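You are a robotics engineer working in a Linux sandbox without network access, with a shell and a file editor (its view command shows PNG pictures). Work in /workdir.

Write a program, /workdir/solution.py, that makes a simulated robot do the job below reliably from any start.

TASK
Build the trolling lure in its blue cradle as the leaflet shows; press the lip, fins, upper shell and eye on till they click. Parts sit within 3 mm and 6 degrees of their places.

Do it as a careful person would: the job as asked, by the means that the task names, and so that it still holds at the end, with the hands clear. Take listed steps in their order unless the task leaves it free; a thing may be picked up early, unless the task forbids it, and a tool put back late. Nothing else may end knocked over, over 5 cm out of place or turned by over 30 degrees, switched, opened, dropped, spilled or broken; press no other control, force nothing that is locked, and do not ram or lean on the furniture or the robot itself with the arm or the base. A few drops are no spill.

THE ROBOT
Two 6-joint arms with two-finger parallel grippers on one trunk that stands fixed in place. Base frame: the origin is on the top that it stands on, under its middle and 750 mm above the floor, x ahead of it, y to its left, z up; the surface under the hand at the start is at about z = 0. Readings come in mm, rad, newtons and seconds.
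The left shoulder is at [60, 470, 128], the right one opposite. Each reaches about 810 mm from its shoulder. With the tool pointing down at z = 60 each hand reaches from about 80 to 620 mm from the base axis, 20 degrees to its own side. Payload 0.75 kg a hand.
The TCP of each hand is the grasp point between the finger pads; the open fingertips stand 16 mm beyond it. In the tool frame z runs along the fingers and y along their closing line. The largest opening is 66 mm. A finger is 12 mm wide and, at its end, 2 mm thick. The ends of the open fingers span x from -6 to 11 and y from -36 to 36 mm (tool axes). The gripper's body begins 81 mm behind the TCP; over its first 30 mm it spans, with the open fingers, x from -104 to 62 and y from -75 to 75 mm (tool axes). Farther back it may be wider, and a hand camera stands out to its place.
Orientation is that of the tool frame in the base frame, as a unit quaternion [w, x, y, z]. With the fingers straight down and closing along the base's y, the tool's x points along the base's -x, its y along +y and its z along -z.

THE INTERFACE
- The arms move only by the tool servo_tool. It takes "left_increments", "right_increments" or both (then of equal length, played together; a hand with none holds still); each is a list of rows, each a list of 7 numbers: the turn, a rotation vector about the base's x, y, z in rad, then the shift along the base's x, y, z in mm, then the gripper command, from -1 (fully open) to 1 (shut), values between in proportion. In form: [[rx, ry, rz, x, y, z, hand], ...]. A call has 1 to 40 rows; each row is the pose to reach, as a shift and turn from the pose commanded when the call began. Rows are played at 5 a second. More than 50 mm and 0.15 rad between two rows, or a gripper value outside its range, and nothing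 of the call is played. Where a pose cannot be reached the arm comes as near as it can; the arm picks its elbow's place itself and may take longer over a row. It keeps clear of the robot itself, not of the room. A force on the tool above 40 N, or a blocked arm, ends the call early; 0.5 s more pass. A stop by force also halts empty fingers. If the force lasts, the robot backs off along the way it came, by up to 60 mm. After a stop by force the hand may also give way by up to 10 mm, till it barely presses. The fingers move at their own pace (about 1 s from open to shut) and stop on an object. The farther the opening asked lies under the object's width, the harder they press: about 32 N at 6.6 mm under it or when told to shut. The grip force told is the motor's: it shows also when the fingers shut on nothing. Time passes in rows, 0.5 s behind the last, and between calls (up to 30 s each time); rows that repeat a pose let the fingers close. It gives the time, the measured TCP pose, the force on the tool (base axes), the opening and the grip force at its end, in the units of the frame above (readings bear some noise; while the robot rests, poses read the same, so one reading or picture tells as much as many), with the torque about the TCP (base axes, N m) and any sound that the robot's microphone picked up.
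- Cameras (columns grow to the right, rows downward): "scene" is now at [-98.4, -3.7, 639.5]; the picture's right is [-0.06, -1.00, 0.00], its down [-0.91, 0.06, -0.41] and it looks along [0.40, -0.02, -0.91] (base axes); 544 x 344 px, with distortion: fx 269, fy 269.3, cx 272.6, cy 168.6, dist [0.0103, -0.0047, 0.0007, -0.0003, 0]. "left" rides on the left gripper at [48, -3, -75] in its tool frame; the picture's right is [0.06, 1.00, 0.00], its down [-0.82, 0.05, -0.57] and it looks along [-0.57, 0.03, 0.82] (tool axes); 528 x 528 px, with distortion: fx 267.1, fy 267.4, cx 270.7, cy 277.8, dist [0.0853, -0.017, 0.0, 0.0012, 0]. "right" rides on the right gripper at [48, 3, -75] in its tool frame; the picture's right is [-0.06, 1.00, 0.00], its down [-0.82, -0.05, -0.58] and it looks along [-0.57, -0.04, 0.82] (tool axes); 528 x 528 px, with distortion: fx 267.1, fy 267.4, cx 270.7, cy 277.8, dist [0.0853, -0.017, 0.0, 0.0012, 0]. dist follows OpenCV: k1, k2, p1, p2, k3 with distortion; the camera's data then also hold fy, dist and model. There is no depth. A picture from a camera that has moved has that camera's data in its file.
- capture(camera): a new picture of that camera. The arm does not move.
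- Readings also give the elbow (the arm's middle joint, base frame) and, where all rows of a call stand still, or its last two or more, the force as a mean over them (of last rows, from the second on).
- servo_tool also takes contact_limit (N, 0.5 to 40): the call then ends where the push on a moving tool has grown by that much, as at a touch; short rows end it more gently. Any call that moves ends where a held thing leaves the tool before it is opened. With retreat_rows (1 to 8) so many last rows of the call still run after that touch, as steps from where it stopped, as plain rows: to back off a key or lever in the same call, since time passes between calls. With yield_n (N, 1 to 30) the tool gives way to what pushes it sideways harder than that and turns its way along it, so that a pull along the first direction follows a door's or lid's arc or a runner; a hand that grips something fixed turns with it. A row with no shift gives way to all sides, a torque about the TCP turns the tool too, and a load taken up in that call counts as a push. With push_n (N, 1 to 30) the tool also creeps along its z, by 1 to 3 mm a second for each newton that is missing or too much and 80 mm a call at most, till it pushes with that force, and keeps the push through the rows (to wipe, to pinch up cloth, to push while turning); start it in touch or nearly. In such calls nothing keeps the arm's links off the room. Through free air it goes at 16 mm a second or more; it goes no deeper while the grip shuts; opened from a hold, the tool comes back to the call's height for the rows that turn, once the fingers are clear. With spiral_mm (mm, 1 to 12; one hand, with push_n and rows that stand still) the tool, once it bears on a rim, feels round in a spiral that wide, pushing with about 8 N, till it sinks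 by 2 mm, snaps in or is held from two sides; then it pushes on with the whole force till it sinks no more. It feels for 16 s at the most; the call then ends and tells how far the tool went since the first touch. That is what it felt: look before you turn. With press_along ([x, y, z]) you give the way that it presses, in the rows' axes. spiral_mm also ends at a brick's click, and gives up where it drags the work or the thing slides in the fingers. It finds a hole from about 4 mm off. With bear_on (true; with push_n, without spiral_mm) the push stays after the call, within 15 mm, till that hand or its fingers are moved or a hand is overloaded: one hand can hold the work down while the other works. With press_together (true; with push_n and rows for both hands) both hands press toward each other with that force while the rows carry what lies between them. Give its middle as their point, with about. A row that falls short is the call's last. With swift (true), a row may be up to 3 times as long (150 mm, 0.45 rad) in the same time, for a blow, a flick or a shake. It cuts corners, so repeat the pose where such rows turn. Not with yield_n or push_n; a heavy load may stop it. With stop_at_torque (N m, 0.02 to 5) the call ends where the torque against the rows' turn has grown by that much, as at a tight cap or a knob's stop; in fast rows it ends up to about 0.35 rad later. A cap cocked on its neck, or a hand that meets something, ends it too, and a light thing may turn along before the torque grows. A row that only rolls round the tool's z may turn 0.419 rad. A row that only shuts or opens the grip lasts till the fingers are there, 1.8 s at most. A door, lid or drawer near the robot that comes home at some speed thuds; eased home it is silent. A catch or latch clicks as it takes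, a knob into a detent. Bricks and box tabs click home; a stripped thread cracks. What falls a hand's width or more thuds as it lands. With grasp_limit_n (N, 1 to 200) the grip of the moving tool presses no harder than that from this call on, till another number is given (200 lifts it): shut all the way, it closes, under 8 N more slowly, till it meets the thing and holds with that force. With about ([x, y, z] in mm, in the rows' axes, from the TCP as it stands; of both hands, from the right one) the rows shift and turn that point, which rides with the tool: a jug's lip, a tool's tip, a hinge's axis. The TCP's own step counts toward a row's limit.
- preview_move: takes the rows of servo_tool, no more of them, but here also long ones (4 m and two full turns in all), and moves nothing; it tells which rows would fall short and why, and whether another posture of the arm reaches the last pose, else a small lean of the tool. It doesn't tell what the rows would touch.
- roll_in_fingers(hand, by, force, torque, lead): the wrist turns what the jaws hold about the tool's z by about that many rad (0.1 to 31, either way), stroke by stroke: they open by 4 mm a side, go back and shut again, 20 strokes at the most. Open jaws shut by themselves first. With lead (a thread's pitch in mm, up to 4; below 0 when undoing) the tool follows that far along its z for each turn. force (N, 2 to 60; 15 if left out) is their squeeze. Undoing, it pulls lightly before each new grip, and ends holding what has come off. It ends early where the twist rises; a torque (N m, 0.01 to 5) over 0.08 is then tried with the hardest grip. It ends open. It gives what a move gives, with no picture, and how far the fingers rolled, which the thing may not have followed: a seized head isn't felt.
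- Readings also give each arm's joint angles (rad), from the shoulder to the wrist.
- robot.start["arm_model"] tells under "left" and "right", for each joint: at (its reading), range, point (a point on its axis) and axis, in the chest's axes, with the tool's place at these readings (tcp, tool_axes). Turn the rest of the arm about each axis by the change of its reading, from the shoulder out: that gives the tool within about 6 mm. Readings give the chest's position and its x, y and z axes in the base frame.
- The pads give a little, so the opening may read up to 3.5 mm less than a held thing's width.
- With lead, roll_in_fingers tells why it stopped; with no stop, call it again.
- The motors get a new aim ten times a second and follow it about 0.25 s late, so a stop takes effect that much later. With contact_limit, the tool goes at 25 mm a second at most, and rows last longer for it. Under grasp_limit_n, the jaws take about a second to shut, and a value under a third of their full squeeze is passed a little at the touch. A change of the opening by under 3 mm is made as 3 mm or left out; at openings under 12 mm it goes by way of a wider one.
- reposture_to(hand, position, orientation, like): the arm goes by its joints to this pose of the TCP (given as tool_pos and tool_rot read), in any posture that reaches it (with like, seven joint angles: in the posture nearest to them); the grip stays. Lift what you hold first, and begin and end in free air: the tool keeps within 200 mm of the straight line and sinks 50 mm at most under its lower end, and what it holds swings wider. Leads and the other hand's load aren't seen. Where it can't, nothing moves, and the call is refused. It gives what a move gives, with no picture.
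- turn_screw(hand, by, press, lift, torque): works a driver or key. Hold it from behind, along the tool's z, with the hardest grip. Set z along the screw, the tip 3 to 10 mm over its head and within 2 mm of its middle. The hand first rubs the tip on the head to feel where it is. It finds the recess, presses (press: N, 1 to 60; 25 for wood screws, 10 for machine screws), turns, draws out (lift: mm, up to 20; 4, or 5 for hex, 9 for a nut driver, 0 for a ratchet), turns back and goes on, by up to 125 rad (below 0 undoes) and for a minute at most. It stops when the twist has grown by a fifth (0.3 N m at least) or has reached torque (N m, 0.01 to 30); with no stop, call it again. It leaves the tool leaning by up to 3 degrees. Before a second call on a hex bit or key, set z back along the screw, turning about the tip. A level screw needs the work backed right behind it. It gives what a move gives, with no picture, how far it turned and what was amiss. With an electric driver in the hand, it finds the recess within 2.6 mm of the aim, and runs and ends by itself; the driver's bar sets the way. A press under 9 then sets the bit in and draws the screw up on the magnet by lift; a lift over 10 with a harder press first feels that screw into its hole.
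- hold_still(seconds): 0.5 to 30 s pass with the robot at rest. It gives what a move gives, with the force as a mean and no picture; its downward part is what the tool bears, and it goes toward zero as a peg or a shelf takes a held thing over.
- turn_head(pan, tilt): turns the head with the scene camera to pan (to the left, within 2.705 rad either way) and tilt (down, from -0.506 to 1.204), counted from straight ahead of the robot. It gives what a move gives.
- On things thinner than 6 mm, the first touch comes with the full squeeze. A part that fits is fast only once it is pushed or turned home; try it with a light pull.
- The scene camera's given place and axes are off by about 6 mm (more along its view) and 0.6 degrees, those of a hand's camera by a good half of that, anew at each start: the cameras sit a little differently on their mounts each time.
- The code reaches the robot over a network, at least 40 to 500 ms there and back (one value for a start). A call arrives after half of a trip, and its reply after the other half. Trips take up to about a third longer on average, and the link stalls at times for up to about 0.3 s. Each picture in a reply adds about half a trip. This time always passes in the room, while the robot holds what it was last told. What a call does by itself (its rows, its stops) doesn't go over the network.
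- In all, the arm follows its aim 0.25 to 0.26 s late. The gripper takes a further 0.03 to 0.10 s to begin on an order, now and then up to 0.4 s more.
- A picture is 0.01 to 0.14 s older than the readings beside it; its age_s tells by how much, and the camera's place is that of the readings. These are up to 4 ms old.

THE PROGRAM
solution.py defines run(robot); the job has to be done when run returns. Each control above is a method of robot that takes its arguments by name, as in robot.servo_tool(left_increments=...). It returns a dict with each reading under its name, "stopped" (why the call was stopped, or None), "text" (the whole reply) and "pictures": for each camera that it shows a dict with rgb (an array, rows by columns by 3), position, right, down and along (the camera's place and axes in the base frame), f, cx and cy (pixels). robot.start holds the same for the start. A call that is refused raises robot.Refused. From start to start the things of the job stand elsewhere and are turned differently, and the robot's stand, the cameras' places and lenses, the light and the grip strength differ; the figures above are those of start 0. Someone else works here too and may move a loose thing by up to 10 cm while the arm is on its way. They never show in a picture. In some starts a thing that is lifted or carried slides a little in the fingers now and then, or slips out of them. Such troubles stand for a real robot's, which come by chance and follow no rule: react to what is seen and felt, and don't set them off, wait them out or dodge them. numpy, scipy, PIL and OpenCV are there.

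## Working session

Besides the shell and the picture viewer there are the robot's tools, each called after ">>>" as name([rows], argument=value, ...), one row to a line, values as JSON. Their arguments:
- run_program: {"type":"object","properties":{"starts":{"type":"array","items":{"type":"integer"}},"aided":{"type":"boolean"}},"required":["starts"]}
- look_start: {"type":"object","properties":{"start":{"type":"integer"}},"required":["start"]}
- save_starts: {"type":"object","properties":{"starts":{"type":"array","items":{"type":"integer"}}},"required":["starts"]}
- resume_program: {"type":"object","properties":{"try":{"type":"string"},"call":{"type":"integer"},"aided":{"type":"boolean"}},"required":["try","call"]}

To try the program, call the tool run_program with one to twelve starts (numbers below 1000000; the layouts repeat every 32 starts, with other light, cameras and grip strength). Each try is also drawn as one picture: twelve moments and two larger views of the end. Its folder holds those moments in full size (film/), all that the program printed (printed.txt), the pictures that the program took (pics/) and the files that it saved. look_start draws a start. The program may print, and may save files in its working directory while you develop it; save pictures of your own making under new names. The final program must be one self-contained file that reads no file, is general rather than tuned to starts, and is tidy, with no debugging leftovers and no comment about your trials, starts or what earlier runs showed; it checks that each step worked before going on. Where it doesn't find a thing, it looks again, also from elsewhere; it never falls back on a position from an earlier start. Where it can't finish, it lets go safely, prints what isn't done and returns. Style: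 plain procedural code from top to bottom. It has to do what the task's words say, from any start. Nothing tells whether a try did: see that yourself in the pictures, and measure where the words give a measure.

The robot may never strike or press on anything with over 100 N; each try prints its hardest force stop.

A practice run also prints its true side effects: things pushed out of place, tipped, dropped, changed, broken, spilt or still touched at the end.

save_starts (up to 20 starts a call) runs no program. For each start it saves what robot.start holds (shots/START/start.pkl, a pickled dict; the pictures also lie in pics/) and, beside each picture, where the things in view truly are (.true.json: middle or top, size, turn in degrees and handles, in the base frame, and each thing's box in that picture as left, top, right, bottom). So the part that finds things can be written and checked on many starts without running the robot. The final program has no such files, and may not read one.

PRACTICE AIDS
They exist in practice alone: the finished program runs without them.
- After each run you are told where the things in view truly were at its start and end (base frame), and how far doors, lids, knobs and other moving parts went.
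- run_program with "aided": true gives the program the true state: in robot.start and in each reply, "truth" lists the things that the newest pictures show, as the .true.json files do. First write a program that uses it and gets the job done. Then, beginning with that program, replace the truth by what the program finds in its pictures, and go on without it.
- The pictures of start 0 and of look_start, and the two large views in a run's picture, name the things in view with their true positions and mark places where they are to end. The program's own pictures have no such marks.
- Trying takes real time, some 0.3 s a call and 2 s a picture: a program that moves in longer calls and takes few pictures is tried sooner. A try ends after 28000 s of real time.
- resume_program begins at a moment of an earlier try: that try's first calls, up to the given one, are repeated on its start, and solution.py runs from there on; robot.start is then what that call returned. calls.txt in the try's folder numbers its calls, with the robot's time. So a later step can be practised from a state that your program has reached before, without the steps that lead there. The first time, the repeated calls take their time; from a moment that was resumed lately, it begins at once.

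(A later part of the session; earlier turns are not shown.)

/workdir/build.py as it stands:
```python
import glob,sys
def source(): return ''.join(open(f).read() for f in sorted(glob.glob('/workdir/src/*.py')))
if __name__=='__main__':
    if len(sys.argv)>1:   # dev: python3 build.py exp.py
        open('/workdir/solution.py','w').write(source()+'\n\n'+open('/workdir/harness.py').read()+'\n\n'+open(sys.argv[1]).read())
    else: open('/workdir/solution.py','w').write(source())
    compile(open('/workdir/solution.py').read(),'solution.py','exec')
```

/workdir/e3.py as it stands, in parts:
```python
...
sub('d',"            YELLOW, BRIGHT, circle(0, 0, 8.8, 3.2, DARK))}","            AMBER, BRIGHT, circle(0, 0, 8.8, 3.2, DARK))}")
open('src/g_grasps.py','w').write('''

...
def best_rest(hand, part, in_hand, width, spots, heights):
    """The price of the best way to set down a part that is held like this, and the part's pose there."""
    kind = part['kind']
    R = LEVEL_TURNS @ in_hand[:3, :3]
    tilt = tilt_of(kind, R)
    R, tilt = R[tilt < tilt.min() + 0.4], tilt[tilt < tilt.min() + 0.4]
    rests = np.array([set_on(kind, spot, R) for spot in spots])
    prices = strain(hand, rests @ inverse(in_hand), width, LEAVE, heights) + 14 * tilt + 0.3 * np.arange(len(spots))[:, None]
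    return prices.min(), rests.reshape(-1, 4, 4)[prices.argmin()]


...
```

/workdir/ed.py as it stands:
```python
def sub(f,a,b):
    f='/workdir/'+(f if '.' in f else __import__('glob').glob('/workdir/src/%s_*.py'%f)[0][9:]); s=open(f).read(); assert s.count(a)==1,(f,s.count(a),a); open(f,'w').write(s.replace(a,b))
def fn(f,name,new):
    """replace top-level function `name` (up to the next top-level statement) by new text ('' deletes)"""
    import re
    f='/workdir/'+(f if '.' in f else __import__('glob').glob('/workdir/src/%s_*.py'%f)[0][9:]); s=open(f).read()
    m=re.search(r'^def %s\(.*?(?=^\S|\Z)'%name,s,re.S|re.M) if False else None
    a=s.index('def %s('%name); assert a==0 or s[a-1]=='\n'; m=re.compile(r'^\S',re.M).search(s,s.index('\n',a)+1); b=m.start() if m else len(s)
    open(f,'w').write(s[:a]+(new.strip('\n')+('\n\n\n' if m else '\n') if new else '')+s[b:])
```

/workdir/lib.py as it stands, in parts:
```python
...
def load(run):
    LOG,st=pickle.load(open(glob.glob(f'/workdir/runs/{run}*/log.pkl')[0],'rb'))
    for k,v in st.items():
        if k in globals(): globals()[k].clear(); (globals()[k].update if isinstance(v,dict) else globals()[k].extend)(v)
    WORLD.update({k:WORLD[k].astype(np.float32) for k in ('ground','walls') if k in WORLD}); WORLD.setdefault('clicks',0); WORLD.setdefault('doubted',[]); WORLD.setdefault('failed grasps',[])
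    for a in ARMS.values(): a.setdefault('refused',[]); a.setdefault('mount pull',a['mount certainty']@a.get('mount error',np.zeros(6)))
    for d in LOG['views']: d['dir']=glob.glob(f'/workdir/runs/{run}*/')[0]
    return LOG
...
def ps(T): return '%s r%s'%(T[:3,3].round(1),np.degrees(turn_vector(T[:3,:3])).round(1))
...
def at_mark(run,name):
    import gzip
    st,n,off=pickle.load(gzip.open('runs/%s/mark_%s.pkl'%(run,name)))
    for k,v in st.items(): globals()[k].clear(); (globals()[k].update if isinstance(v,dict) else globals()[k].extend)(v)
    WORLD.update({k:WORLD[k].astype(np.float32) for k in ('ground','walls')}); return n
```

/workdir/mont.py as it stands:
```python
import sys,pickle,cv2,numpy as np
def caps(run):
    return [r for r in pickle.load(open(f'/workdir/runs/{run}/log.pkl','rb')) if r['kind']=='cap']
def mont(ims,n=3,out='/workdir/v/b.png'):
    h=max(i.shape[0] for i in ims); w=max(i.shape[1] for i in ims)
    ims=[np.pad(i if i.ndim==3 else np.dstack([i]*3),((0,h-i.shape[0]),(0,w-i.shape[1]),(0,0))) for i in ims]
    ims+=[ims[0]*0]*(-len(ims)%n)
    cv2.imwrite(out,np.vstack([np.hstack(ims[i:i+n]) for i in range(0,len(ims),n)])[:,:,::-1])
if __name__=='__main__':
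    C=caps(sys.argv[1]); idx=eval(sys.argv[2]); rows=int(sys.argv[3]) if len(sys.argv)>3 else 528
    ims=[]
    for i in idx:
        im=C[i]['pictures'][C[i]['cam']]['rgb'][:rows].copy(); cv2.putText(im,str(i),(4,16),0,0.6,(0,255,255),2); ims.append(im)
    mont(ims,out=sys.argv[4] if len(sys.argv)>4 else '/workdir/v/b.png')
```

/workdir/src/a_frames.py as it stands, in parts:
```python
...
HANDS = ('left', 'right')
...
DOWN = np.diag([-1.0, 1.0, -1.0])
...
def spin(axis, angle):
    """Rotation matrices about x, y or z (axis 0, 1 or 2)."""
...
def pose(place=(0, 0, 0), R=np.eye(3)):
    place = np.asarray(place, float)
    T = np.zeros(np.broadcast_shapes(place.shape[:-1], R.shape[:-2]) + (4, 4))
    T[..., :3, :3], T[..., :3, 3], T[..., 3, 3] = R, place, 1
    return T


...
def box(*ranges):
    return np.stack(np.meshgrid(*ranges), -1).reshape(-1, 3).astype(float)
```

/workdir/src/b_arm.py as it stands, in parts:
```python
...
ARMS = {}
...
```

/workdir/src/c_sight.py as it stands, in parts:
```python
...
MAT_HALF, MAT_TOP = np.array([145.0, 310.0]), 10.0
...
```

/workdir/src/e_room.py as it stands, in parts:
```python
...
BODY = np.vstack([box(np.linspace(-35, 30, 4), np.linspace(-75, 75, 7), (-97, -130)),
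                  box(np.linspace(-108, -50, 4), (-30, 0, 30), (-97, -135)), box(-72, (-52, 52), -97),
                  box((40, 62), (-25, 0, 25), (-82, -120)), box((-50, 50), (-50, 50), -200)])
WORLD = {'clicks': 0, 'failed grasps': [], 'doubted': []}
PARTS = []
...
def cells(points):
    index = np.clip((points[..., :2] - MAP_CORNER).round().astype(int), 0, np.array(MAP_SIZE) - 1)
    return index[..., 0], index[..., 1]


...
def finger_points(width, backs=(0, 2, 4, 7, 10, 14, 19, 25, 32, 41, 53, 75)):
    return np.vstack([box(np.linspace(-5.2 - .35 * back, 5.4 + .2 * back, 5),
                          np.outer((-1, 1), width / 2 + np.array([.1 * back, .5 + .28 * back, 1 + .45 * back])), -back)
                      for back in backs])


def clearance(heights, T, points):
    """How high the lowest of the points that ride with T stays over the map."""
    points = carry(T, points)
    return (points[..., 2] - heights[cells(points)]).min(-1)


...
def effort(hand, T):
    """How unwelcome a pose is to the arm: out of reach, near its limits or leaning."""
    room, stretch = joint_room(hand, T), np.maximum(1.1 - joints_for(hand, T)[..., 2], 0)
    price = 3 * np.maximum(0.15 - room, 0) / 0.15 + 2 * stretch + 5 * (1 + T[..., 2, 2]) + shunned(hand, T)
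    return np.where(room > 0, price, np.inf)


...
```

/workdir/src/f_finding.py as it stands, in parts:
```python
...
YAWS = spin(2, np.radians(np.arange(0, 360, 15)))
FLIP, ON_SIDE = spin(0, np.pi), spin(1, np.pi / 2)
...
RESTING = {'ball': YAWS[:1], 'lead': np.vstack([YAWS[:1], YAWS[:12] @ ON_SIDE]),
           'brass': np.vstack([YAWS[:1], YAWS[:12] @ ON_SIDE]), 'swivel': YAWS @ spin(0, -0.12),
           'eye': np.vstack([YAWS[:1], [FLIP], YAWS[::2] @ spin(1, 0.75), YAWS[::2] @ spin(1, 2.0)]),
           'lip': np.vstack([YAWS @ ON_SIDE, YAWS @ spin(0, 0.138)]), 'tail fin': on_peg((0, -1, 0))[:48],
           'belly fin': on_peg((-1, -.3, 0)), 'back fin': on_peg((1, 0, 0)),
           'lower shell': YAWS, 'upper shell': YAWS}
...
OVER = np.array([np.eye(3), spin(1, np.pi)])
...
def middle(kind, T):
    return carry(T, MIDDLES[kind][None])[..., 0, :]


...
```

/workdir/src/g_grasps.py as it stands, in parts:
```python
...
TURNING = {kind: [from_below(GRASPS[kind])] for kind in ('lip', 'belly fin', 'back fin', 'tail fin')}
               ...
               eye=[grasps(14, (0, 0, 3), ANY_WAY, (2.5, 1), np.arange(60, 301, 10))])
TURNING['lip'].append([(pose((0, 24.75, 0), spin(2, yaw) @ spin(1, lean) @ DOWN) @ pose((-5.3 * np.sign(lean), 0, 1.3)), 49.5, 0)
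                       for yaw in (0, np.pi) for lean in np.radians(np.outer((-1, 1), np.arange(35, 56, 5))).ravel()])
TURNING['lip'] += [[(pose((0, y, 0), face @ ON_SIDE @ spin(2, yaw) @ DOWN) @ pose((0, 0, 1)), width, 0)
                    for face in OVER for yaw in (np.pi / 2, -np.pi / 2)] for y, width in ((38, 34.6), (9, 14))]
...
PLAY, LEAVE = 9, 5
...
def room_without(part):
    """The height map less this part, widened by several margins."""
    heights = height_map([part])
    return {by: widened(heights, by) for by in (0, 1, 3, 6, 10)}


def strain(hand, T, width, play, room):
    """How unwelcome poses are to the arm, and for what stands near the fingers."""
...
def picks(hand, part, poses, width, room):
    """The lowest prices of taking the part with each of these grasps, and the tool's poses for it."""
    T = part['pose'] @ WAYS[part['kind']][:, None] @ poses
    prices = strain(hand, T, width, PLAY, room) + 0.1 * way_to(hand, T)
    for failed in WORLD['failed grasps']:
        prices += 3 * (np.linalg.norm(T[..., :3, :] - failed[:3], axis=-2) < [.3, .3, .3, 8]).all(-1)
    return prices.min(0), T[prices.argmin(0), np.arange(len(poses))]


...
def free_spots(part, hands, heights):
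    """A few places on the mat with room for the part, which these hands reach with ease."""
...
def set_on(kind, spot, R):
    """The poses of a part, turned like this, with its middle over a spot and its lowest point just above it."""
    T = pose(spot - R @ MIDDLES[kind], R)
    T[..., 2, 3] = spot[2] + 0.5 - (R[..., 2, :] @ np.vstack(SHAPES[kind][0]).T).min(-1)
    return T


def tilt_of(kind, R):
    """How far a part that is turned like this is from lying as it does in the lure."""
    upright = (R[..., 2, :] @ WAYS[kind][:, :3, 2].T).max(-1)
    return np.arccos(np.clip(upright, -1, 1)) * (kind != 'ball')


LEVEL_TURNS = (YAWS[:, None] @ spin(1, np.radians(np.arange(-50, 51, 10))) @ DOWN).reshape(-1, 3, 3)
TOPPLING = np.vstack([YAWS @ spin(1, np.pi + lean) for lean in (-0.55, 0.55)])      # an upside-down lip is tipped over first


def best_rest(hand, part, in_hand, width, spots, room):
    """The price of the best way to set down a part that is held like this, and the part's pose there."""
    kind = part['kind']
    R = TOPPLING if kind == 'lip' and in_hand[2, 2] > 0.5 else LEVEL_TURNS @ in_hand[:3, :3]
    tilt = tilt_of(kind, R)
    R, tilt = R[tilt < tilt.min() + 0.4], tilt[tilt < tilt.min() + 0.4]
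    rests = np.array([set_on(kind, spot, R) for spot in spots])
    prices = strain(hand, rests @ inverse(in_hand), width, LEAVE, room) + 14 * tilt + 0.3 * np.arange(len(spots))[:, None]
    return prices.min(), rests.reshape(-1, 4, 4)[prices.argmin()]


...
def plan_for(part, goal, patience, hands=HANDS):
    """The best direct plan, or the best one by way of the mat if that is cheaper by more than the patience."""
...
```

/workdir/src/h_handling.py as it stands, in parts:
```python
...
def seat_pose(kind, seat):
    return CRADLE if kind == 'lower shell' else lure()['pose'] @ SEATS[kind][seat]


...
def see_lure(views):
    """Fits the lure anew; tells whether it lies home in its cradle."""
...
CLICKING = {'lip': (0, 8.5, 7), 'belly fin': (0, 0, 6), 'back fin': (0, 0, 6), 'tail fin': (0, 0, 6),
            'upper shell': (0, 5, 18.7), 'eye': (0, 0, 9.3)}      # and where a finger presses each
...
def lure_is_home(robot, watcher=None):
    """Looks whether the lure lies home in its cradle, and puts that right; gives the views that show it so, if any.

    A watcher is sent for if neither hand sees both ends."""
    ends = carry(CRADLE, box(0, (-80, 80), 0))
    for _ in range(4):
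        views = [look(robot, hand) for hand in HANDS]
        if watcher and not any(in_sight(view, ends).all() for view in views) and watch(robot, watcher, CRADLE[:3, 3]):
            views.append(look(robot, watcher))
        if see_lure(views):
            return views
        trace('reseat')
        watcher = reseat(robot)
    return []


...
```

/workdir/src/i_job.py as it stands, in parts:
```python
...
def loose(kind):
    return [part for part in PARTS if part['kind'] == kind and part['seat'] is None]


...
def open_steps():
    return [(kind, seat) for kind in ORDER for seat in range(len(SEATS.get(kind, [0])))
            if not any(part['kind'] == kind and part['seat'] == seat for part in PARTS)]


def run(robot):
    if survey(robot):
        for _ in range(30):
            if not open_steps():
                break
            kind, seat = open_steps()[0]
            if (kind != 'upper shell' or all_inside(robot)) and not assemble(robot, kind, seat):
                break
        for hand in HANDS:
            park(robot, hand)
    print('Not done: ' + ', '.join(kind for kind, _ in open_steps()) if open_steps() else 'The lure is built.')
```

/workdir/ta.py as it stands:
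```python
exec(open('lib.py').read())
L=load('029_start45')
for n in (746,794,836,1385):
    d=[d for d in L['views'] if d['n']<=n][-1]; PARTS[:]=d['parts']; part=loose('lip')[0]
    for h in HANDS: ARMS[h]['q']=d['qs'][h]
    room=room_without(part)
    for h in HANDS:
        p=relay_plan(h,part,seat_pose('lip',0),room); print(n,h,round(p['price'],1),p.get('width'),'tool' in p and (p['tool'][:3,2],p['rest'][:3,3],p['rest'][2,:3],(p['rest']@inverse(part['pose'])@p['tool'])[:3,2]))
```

```bash
cd /workdir; cat > p1.py <<'E'
exec(open('ed.py').read())
sub('g',"TOPPLING = np.vstack([YAWS @ spin(1, np.pi + lean) for lean in (-0.55, 0.55)])      # an upside-down lip is tipped over first\n",
"""# A lip must be stood up exactly or laid flat; one that is upside down is let go at a slant, to topple.
LIP_RESTS = np.vstack([RESTING['lip']] + [YAWS @ spin(1, roll) for roll in (-np.pi / 2, 2.6, -2.6)])
""")
sub('g',"""    R = TOPPLING if kind == 'lip' and in_hand[2, 2] > 0.5 else LEVEL_TURNS @ in_hand[:3, :3]
    tilt = tilt_of(kind, R)
    R, tilt = R[tilt < tilt.min() + 0.4], tilt[tilt < tilt.min() + 0.4]
""","""    R = LEVEL_TURNS @ in_hand[:3, :3]
    R = LIP_RESTS if kind == 'lip' else R[tilt_of(kind, R) < tilt_of(kind, R).min() + 0.4]
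    tilt = tilt_of(kind, R)
""")
E
python3 p1.py; python3 ta.py; cat >> ta.py <<'E'
def show(part):
    p=plan_for(part,seat_pose(part['kind'],0),9); print(p['hand'],p['price'],p.get('width'),'tool' in p and (ps(p['tool']),p['tool'][:3,2],p['rest'] is not None and (ps(p['rest']),tilt_of(part['kind'],p['rest'][:3,:3]))))
at_mark('024_start45','lip0'); part=[p for p in PARTS if p['kind']=='lip'][0]; print(ps(part['pose'])); show(part)
part['pose']=part['pose']@pose(R=OVER[1]); show(part)
part['pose']=seat_pose('lip',0)@pose(R=OVER[1]); show(part)
E
python3 ta.py | tail -3
```

```text
746 left 22.2 14 (array([-0.,  0., -1.]), array([ 78.  , 101.25,  12.  ]), array([-1.,  0.,  0.]), array([ 0., -0., -1.]))
746 right inf None False
794 left 7.9 49.5 (array([ 0.42,  0.57, -0.7 ]), array([ 76.34, 277.68,  22.78]), array([0.  , 0.14, 0.99]), array([-0.71,  0.09, -0.7 ]))
794 right 24.5 49.5 (array([ 0.34,  0.46, -0.82]), array([71.59, 37.91, 12.  ]), array([-1.,  0.,  0.]), array([ 0.55,  0.15, -0.82]))
836 left 22.1 34.6 (array([ 0.01, -0.  , -1.  ]), array([ 70.  , 117.25,  12.  ]), array([-1.,  0.,  0.]), array([ 0.,  0., -1.]))
836 right 24.9 49.5 (array([ 0.44,  0.37, -0.82]), array([71.59, 37.91, 12.  ]), array([-1.,  0.,  0.]), array([ 0.55,  0.15, -0.82]))
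1385 left 22.1 34.6 (array([ 0., -0., -1.]), array([ 70.  , 117.25,  12.  ]), array([-1.,  0.,  0.]), array([ 0., -0., -1.]))
1385 right 24.8 49.5 (array([ 0.45,  0.35, -0.82]), array([71.59, 37.91, 12.  ]), array([-1.,  0.,  0.]), array([ 0.55,  0.15, -0.82]))
right 31.654578321241054 34.6 ('[ -2.9 -88.9  10.7] r[179.4  13.8  -0.2]', array([-0., -0., -1.]), ('[  6.  -90.8  12. ] r[ 0. 90.  0.]', np.float64(1.5707963267948966)))
right 18.312955274783093 49.5 ('[  9.6 -82.5  14.8] r[-106.1   91.    49.5]', array([-0.12,  0.76, -0.64]), ('[ 53.5 126.   22.8] r[  6.2  -6.2 -89.8]', np.float64(0.13800000000000032)))
left 47.530736362006195 3 ('[-85.3  90.2  45.9] r[ 68.  145.3 -11.2]', array([ 0.24, -0.26, -0.94]), ('[ 70.  117.2  26.2] r[  -0. -149.   -0.]', np.float64(2.6)))
```

```bash
cd /workdir; cat > ta.py <<'E'
exec(open('lib.py').read())
L=load('029_start45')
d=[d for d in L['views'] if d['n']<=836][-1]; PARTS[:]=d['parts']; part=loose('lip')[0]
room=room_without(part); poses=np.array([r[0] for r in TURNING['lip'][1]])
spots=box(np.arange(-130,131,16),np.arange(-290,291,16),MAT_TOP); level=cv2.distanceTransform((room[0]==MAT_TOP).astype(np.uint8),cv2.DIST_L2,5)[cells(spots)]; spots=spots[level>33]; print(len(spots), free_spots(part,HANDS,room[0]))
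stand=np.array([set_on('lip',s,RESTING['lip'][24:]) for s in spots]); flat=np.array([set_on('lip',s,np.vstack([YAWS@ON_SIDE,YAWS@ON_SIDE.T])) for s in spots])
for h in HANDS:
  for g in poses[[5,6,7,8,9,15,16,17,18,19]]:
    a=strain(h,stand@g,49.5,LEAVE,room); b=strain(h,flat@g,49.5,PLAY,room); e=np.isfinite(effort(h,stand@g))
    print(h,'lean',round(np.degrees(np.arccos(-g[2,2]))),'xup' if g[2,0]<0 else 'xdown','set: spots',(a<12).any(1).sum(),'poses',(a<12).sum(),'reach',e.sum(),'min',a.min().round(1),'| pick: spots',(b<12).any(1).sum(),'poses',(b<12).sum())
E
python3 ta.py
```

```text
47 [array([78., 14., 10.]), array([ 78., 126.,  10.]), array([-66., 166.,  10.])]
left lean 35 xdown set: spots 44 poses 451 reach 775 min 0.9 | pick: spots 15 poses 75
left lean 40 xdown set: spots 44 poses 351 reach 751 min 1.2 | pick: spots 39 poses 187
left lean 45 xdown set: spots 18 poses 112 reach 677 min 1.5 | pick: spots 44 poses 390
left lean 50 xdown set: spots 0 poses 0 reach 618 min inf | pick: spots 44 poses 476
left lean 55 xdown set: spots 0 poses 0 reach 556 min inf | pick: spots 44 poses 529
left lean 35 xdown set: spots 44 poses 435 reach 785 min 0.9 | pick: spots 15 poses 75
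left lean 40 xdown set: spots 44 poses 358 reach 753 min 1.2 | pick: spots 39 poses 187
left lean 45 xdown set: spots 17 poses 110 reach 676 min 1.5 | pick: spots 44 poses 390
left lean 50 xdown set: spots 0 poses 0 reach 619 min inf | pick: spots 44 poses 476
left lean 55 xdown set: spots 0 poses 0 reach 549 min inf | pick: spots 44 poses 529
right lean 35 xdown set: spots 30 poses 146 reach 338 min 0.9 | pick: spots 4 poses 13
right lean 40 xdown set: spots 26 poses 85 reach 354 min 1.2 | pick: spots 16 poses 44
right lean 45 xdown set: spots 8 poses 24 reach 324 min 1.5 | pick: spots 32 poses 132
right lean 50 xdown set: spots 0 poses 0 reach 300 min inf | pick: spots 33 poses 191
right lean 55 xdown set: spots 0 poses 0 reach 288 min inf | pick: spots 35 poses 262
right lean 35 xdown set: spots 33 poses 146 reach 345 min 0.9 | pick: spots 4 poses 13
right lean 40 xdown set: spots 24 poses 95 reach 341 min 1.2 | pick: spots 16 poses 44
right lean 45 xdown set: spots 8 poses 26 reach 321 min 1.5 | pick: spots 32 poses 132
right lean 50 xdown set: spots 0 poses 0 reach 296 min inf | pick: spots 33 poses 191
right lean 55 xdown set: spots 0 poses 0 reach 274 min inf | pick: spots 35 poses 262
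```

```bash
cd /workdir; sed -i 's/poses\[\[5,6,7,8,9,15,16,17,18,19\]\]/poses[:5]/' ta.py; python3 ta.py; cat >> ta.py <<'E'
T=part['pose']@poses
for h in HANDS: print(h,effort(h,T).round(0),'\n body',clearance(room[10],T,BODY).round(),'\n fing',clearance(room[0],T,finger_points(47.5)).round(1),clearance(room[0],T,finger_points(58.5)).round(1),'\n',strain(h,T,49.5,PLAY,room).round())
E
python3 ta.py | tail -8
```

```text
47 [array([78., 14., 10.]), array([ 78., 126.,  10.]), array([-66., 166.,  10.])]
left lean 35 xup set: spots 44 poses 574 reach 713 min 0.9 | pick: spots 0 poses 0
left lean 40 xup set: spots 44 poses 502 reach 695 min 1.2 | pick: spots 0 poses 0
left lean 45 xup set: spots 44 poses 411 reach 633 min 1.5 | pick: spots 16 poses 107
left lean 50 xup set: spots 41 poses 240 reach 574 min 1.8 | pick: spots 42 poses 283
left lean 55 xup set: spots 16 poses 90 reach 515 min 2.2 | pick: spots 43 poses 402
right lean 35 xup set: spots 35 poses 288 reach 346 min 0.9 | pick: spots 0 poses 0
right lean 40 xup set: spots 35 poses 221 reach 342 min 1.2 | pick: spots 0 poses 0
right lean 45 xup set: spots 35 poses 163 reach 304 min 1.5 | pick: spots 6 poses 21
right lean 50 xup set: spots 30 poses 87 reach 284 min 1.8 | pick: spots 21 poses 71
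right lean 55 xup set: spots 6 poses 18 reach 258 min 2.2 | pick: spots 28 poses 112
left [ 2.  2.  1.  1.  1. inf inf inf inf inf inf inf inf inf inf  2.  2.  1.  1.  1.] 
 body [ -70.  -58.  -45.  -33.  -21. -198. -209. -190. -198. -205. -198. -209. -190. -198. -205.  -19.   -7.    4.   15.   23.] 
 fing [  0.9   0.8   0.8   0.7   0.6 -71.1 -90.5 -93.1 -89.5 -90.9 -62.  -65.8 -85.3 -88.  -84.6   0.8   0.7   0.6   0.5   0.5] [  0.9   0.8   0.7   0.6   0.6 -71.1 -74.2 -93.1 -95.  -90.9 -62.1 -65.8 -69.  -88.  -90.1   0.7   0.7   0.6   0.5   0.5] 
 [inf inf inf inf inf inf inf inf inf inf inf inf inf inf inf inf inf inf  1.  1.]
right [ 3.  2.  2.  2.  1. inf inf inf inf inf inf inf inf inf inf  3.  2.  2.  2.  2.] 
 body [ -70.  -58.  -45.  -33.  -21. -198. -209. -190. -198. -205. -198. -209. -190. -198. -205.  -19.   -7.    4.   15.   23.] 
 fing [  0.9   0.8   0.8   0.7   0.6 -71.1 -90.5 -93.1 -89.5 -90.9 -62.  -65.8 -85.3 -88.  -84.6   0.8   0.7   0.6   0.5   0.5] [  0.9   0.8   0.7   0.6   0.6 -71.1 -74.2 -93.1 -95.  -90.9 -62.1 -65.8 -69.  -88.  -90.1   0.7   0.7   0.6   0.5   0.5] 
 [inf inf inf inf inf inf inf inf inf inf inf inf inf inf inf inf inf inf  2.  2.]
```

```bash
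cd /workdir; cat > p1.py <<'E'
exec(open('ed.py').read())
s=open('src/g_grasps.py').read()
a=s.index("TURNING['lip'].append("); b=s.index("TURNING['lip'] += ")
s=s[:a]+"""BY_THE_ENDS = np.array([pose((0, 24.75, 0), spin(2, yaw) @ spin(1, lean) @ DOWN) @ pose((-5.3 * np.sign(lean), 0, 1.3))
                        for yaw in (0, np.pi) for lean in np.radians((-50, -47, 36, 39, 42))])
TURNING['lip'].append([(T, 49.5, 0) for T in BY_THE_ENDS])
"""+s[b:]
open('src/g_grasps.py','w').write(s)
sub('g',"""[:, None]
    return prices.min(), rests""","""[:, None]
    if kind == 'lip':
        flat = np.isfinite(prices) & (np.abs(R[:, 2, 0]) > 0.9)
        standing_up = [strain(side, rests[flat][:, None] @ BY_THE_ENDS, 49.5, PLAY, room) for side in HANDS if flat.any()]
        prices[flat] += np.sort(np.hstack(standing_up)).clip(0, 20)[:, :3].mean(1) if flat.any() else 0
    return prices.min(), rests""")
E
python3 p1.py; cat > ta.py <<'E'
exec(open('lib.py').read())
L=load('029_start45')
def show(part,n=3):
  for k in range(n):
    t=time.time(); p=plan_for(part,seat_pose(part['kind'],0),9+6*k); print(' ',p['hand'],round(p['price'],1),p.get('width'),'tool' in p and (p['tool'][:3,2],p['rest'] is not None and (middle('lip',p['rest']),p['rest'][2,:3])),round(time.time()-t,1))
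    if p.get('rest') is None: break
    part['pose']=p['rest']
for n in (746,794,836,1385):
    d=[d for d in L['views'] if d['n']<=n][-1]; PARTS[:]=d['parts']; part=loose('lip')[0]; print(n)
    for h in HANDS: ARMS[h]['q']=d['qs'][h]
    show(part)
for k in (0,1):
    at_mark('024_start45','lip0'); part=loose('lip')[0]; part['pose']=part['pose']@pose(R=OVER[k]); print('start',k); show(part)
E
python3 ta.py
```

```text
746
  left 32.7 14 (array([-0.,  0., -1.]), (array([ 78., 126.,  12.]), array([-1.,  0.,  0.]))) 0.2
  left 20.0 49.5 (array([-0.19, -0.72, -0.67]), (array([ 94.  , 126.  ,  26.19]), array([0.  , 0.14, 0.99]))) 0.2
  left 1.4 3 (array([ 0.12, -0.07, -0.99]), False) 0.1
794
  left 32.7 14 (array([ 0.01, -0.  , -1.  ]), (array([ 70., 142.,  12.]), array([-1.,  0.,  0.]))) 0.2
  left 20.2 49.5 (array([-0.17, -0.62, -0.77]), (array([ 94.  , 134.  ,  26.19]), array([0.  , 0.14, 0.99]))) 0.2
  left 1.2 3 (array([ 0.  ,  0.14, -0.99]), False) 0.1
836
  left 32.7 34.6 (array([ 0.01, -0.  , -1.  ]), (array([ 70., 142.,  12.]), array([-1.,  0.,  0.]))) 0.2
  left 20.2 49.5 (array([-0.17, -0.62, -0.77]), (array([ 94.  , 134.  ,  26.19]), array([0.  , 0.14, 0.99]))) 0.2
  left 1.2 3 (array([ 0.  ,  0.14, -0.99]), False) 0.1
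1385
  left 32.7 34.6 (array([ 0., -0., -1.]), (array([ 70., 142.,  12.]), array([-1.,  0.,  0.]))) 0.2
  left 20.2 49.5 (array([-0.17, -0.62, -0.77]), (array([ 94.  , 134.  ,  26.19]), array([0.  , 0.14, 0.99]))) 0.2
  left 1.2 3 (array([ 0.  ,  0.14, -0.99]), False) 0.1
start 0
  right 33.5 34.6 (array([-0., -0., -1.]), (array([78., 14., 12.]), array([-1.,  0.,  0.]))) 0.1
  left 20.0 49.5 (array([-0.17, -0.62, -0.77]), (array([ 94.  , 126.  ,  26.19]), array([0.  , 0.14, 0.99]))) 0.3
  left 1.4 3 (array([ 0.  ,  0.14, -0.99]), False) 0.1
start 1
  right 17.7 49.5 (array([-0.12,  0.73, -0.67]), (array([ 78.  , 126.  ,  26.19]), array([0.  , 0.14, 0.99]))) 0.2
  left 1.3 3 (array([-0.04,  0.  , -1.  ]), False) 0.1
```

```bash
cd /workdir; cat > p1.py <<'E'
exec(open('ed.py').read())
sub('h',"""        if see_lure(views):
            return views
""","""        WORLD['lure home'] = see_lure(views)
        if WORLD['lure home']:
            return views
""")
sub('e',"WORLD = {'clicks': 0, ","WORLD = {'clicks': 0, 'lure home': False, ")
sub('i',"""    print('Not done: ' + ', '.join(kind for kind, _ in open_steps()) if open_steps() else 'The lure is built.')
""","""    lacking = [kind for kind, _ in open_steps()]
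    lacking += ['a click'] * (not lacking and WORLD['clicks'] < len(CLICKING))
    lacking += ['the lure home in its cradle'] * (not WORLD['lure home'])
    print('Not done: ' + ', '.join(lacking) if lacking else 'The lure is built.')
""")
E
python3 p1.py; python3 build.py exp.py
```

```text
(no output)
```

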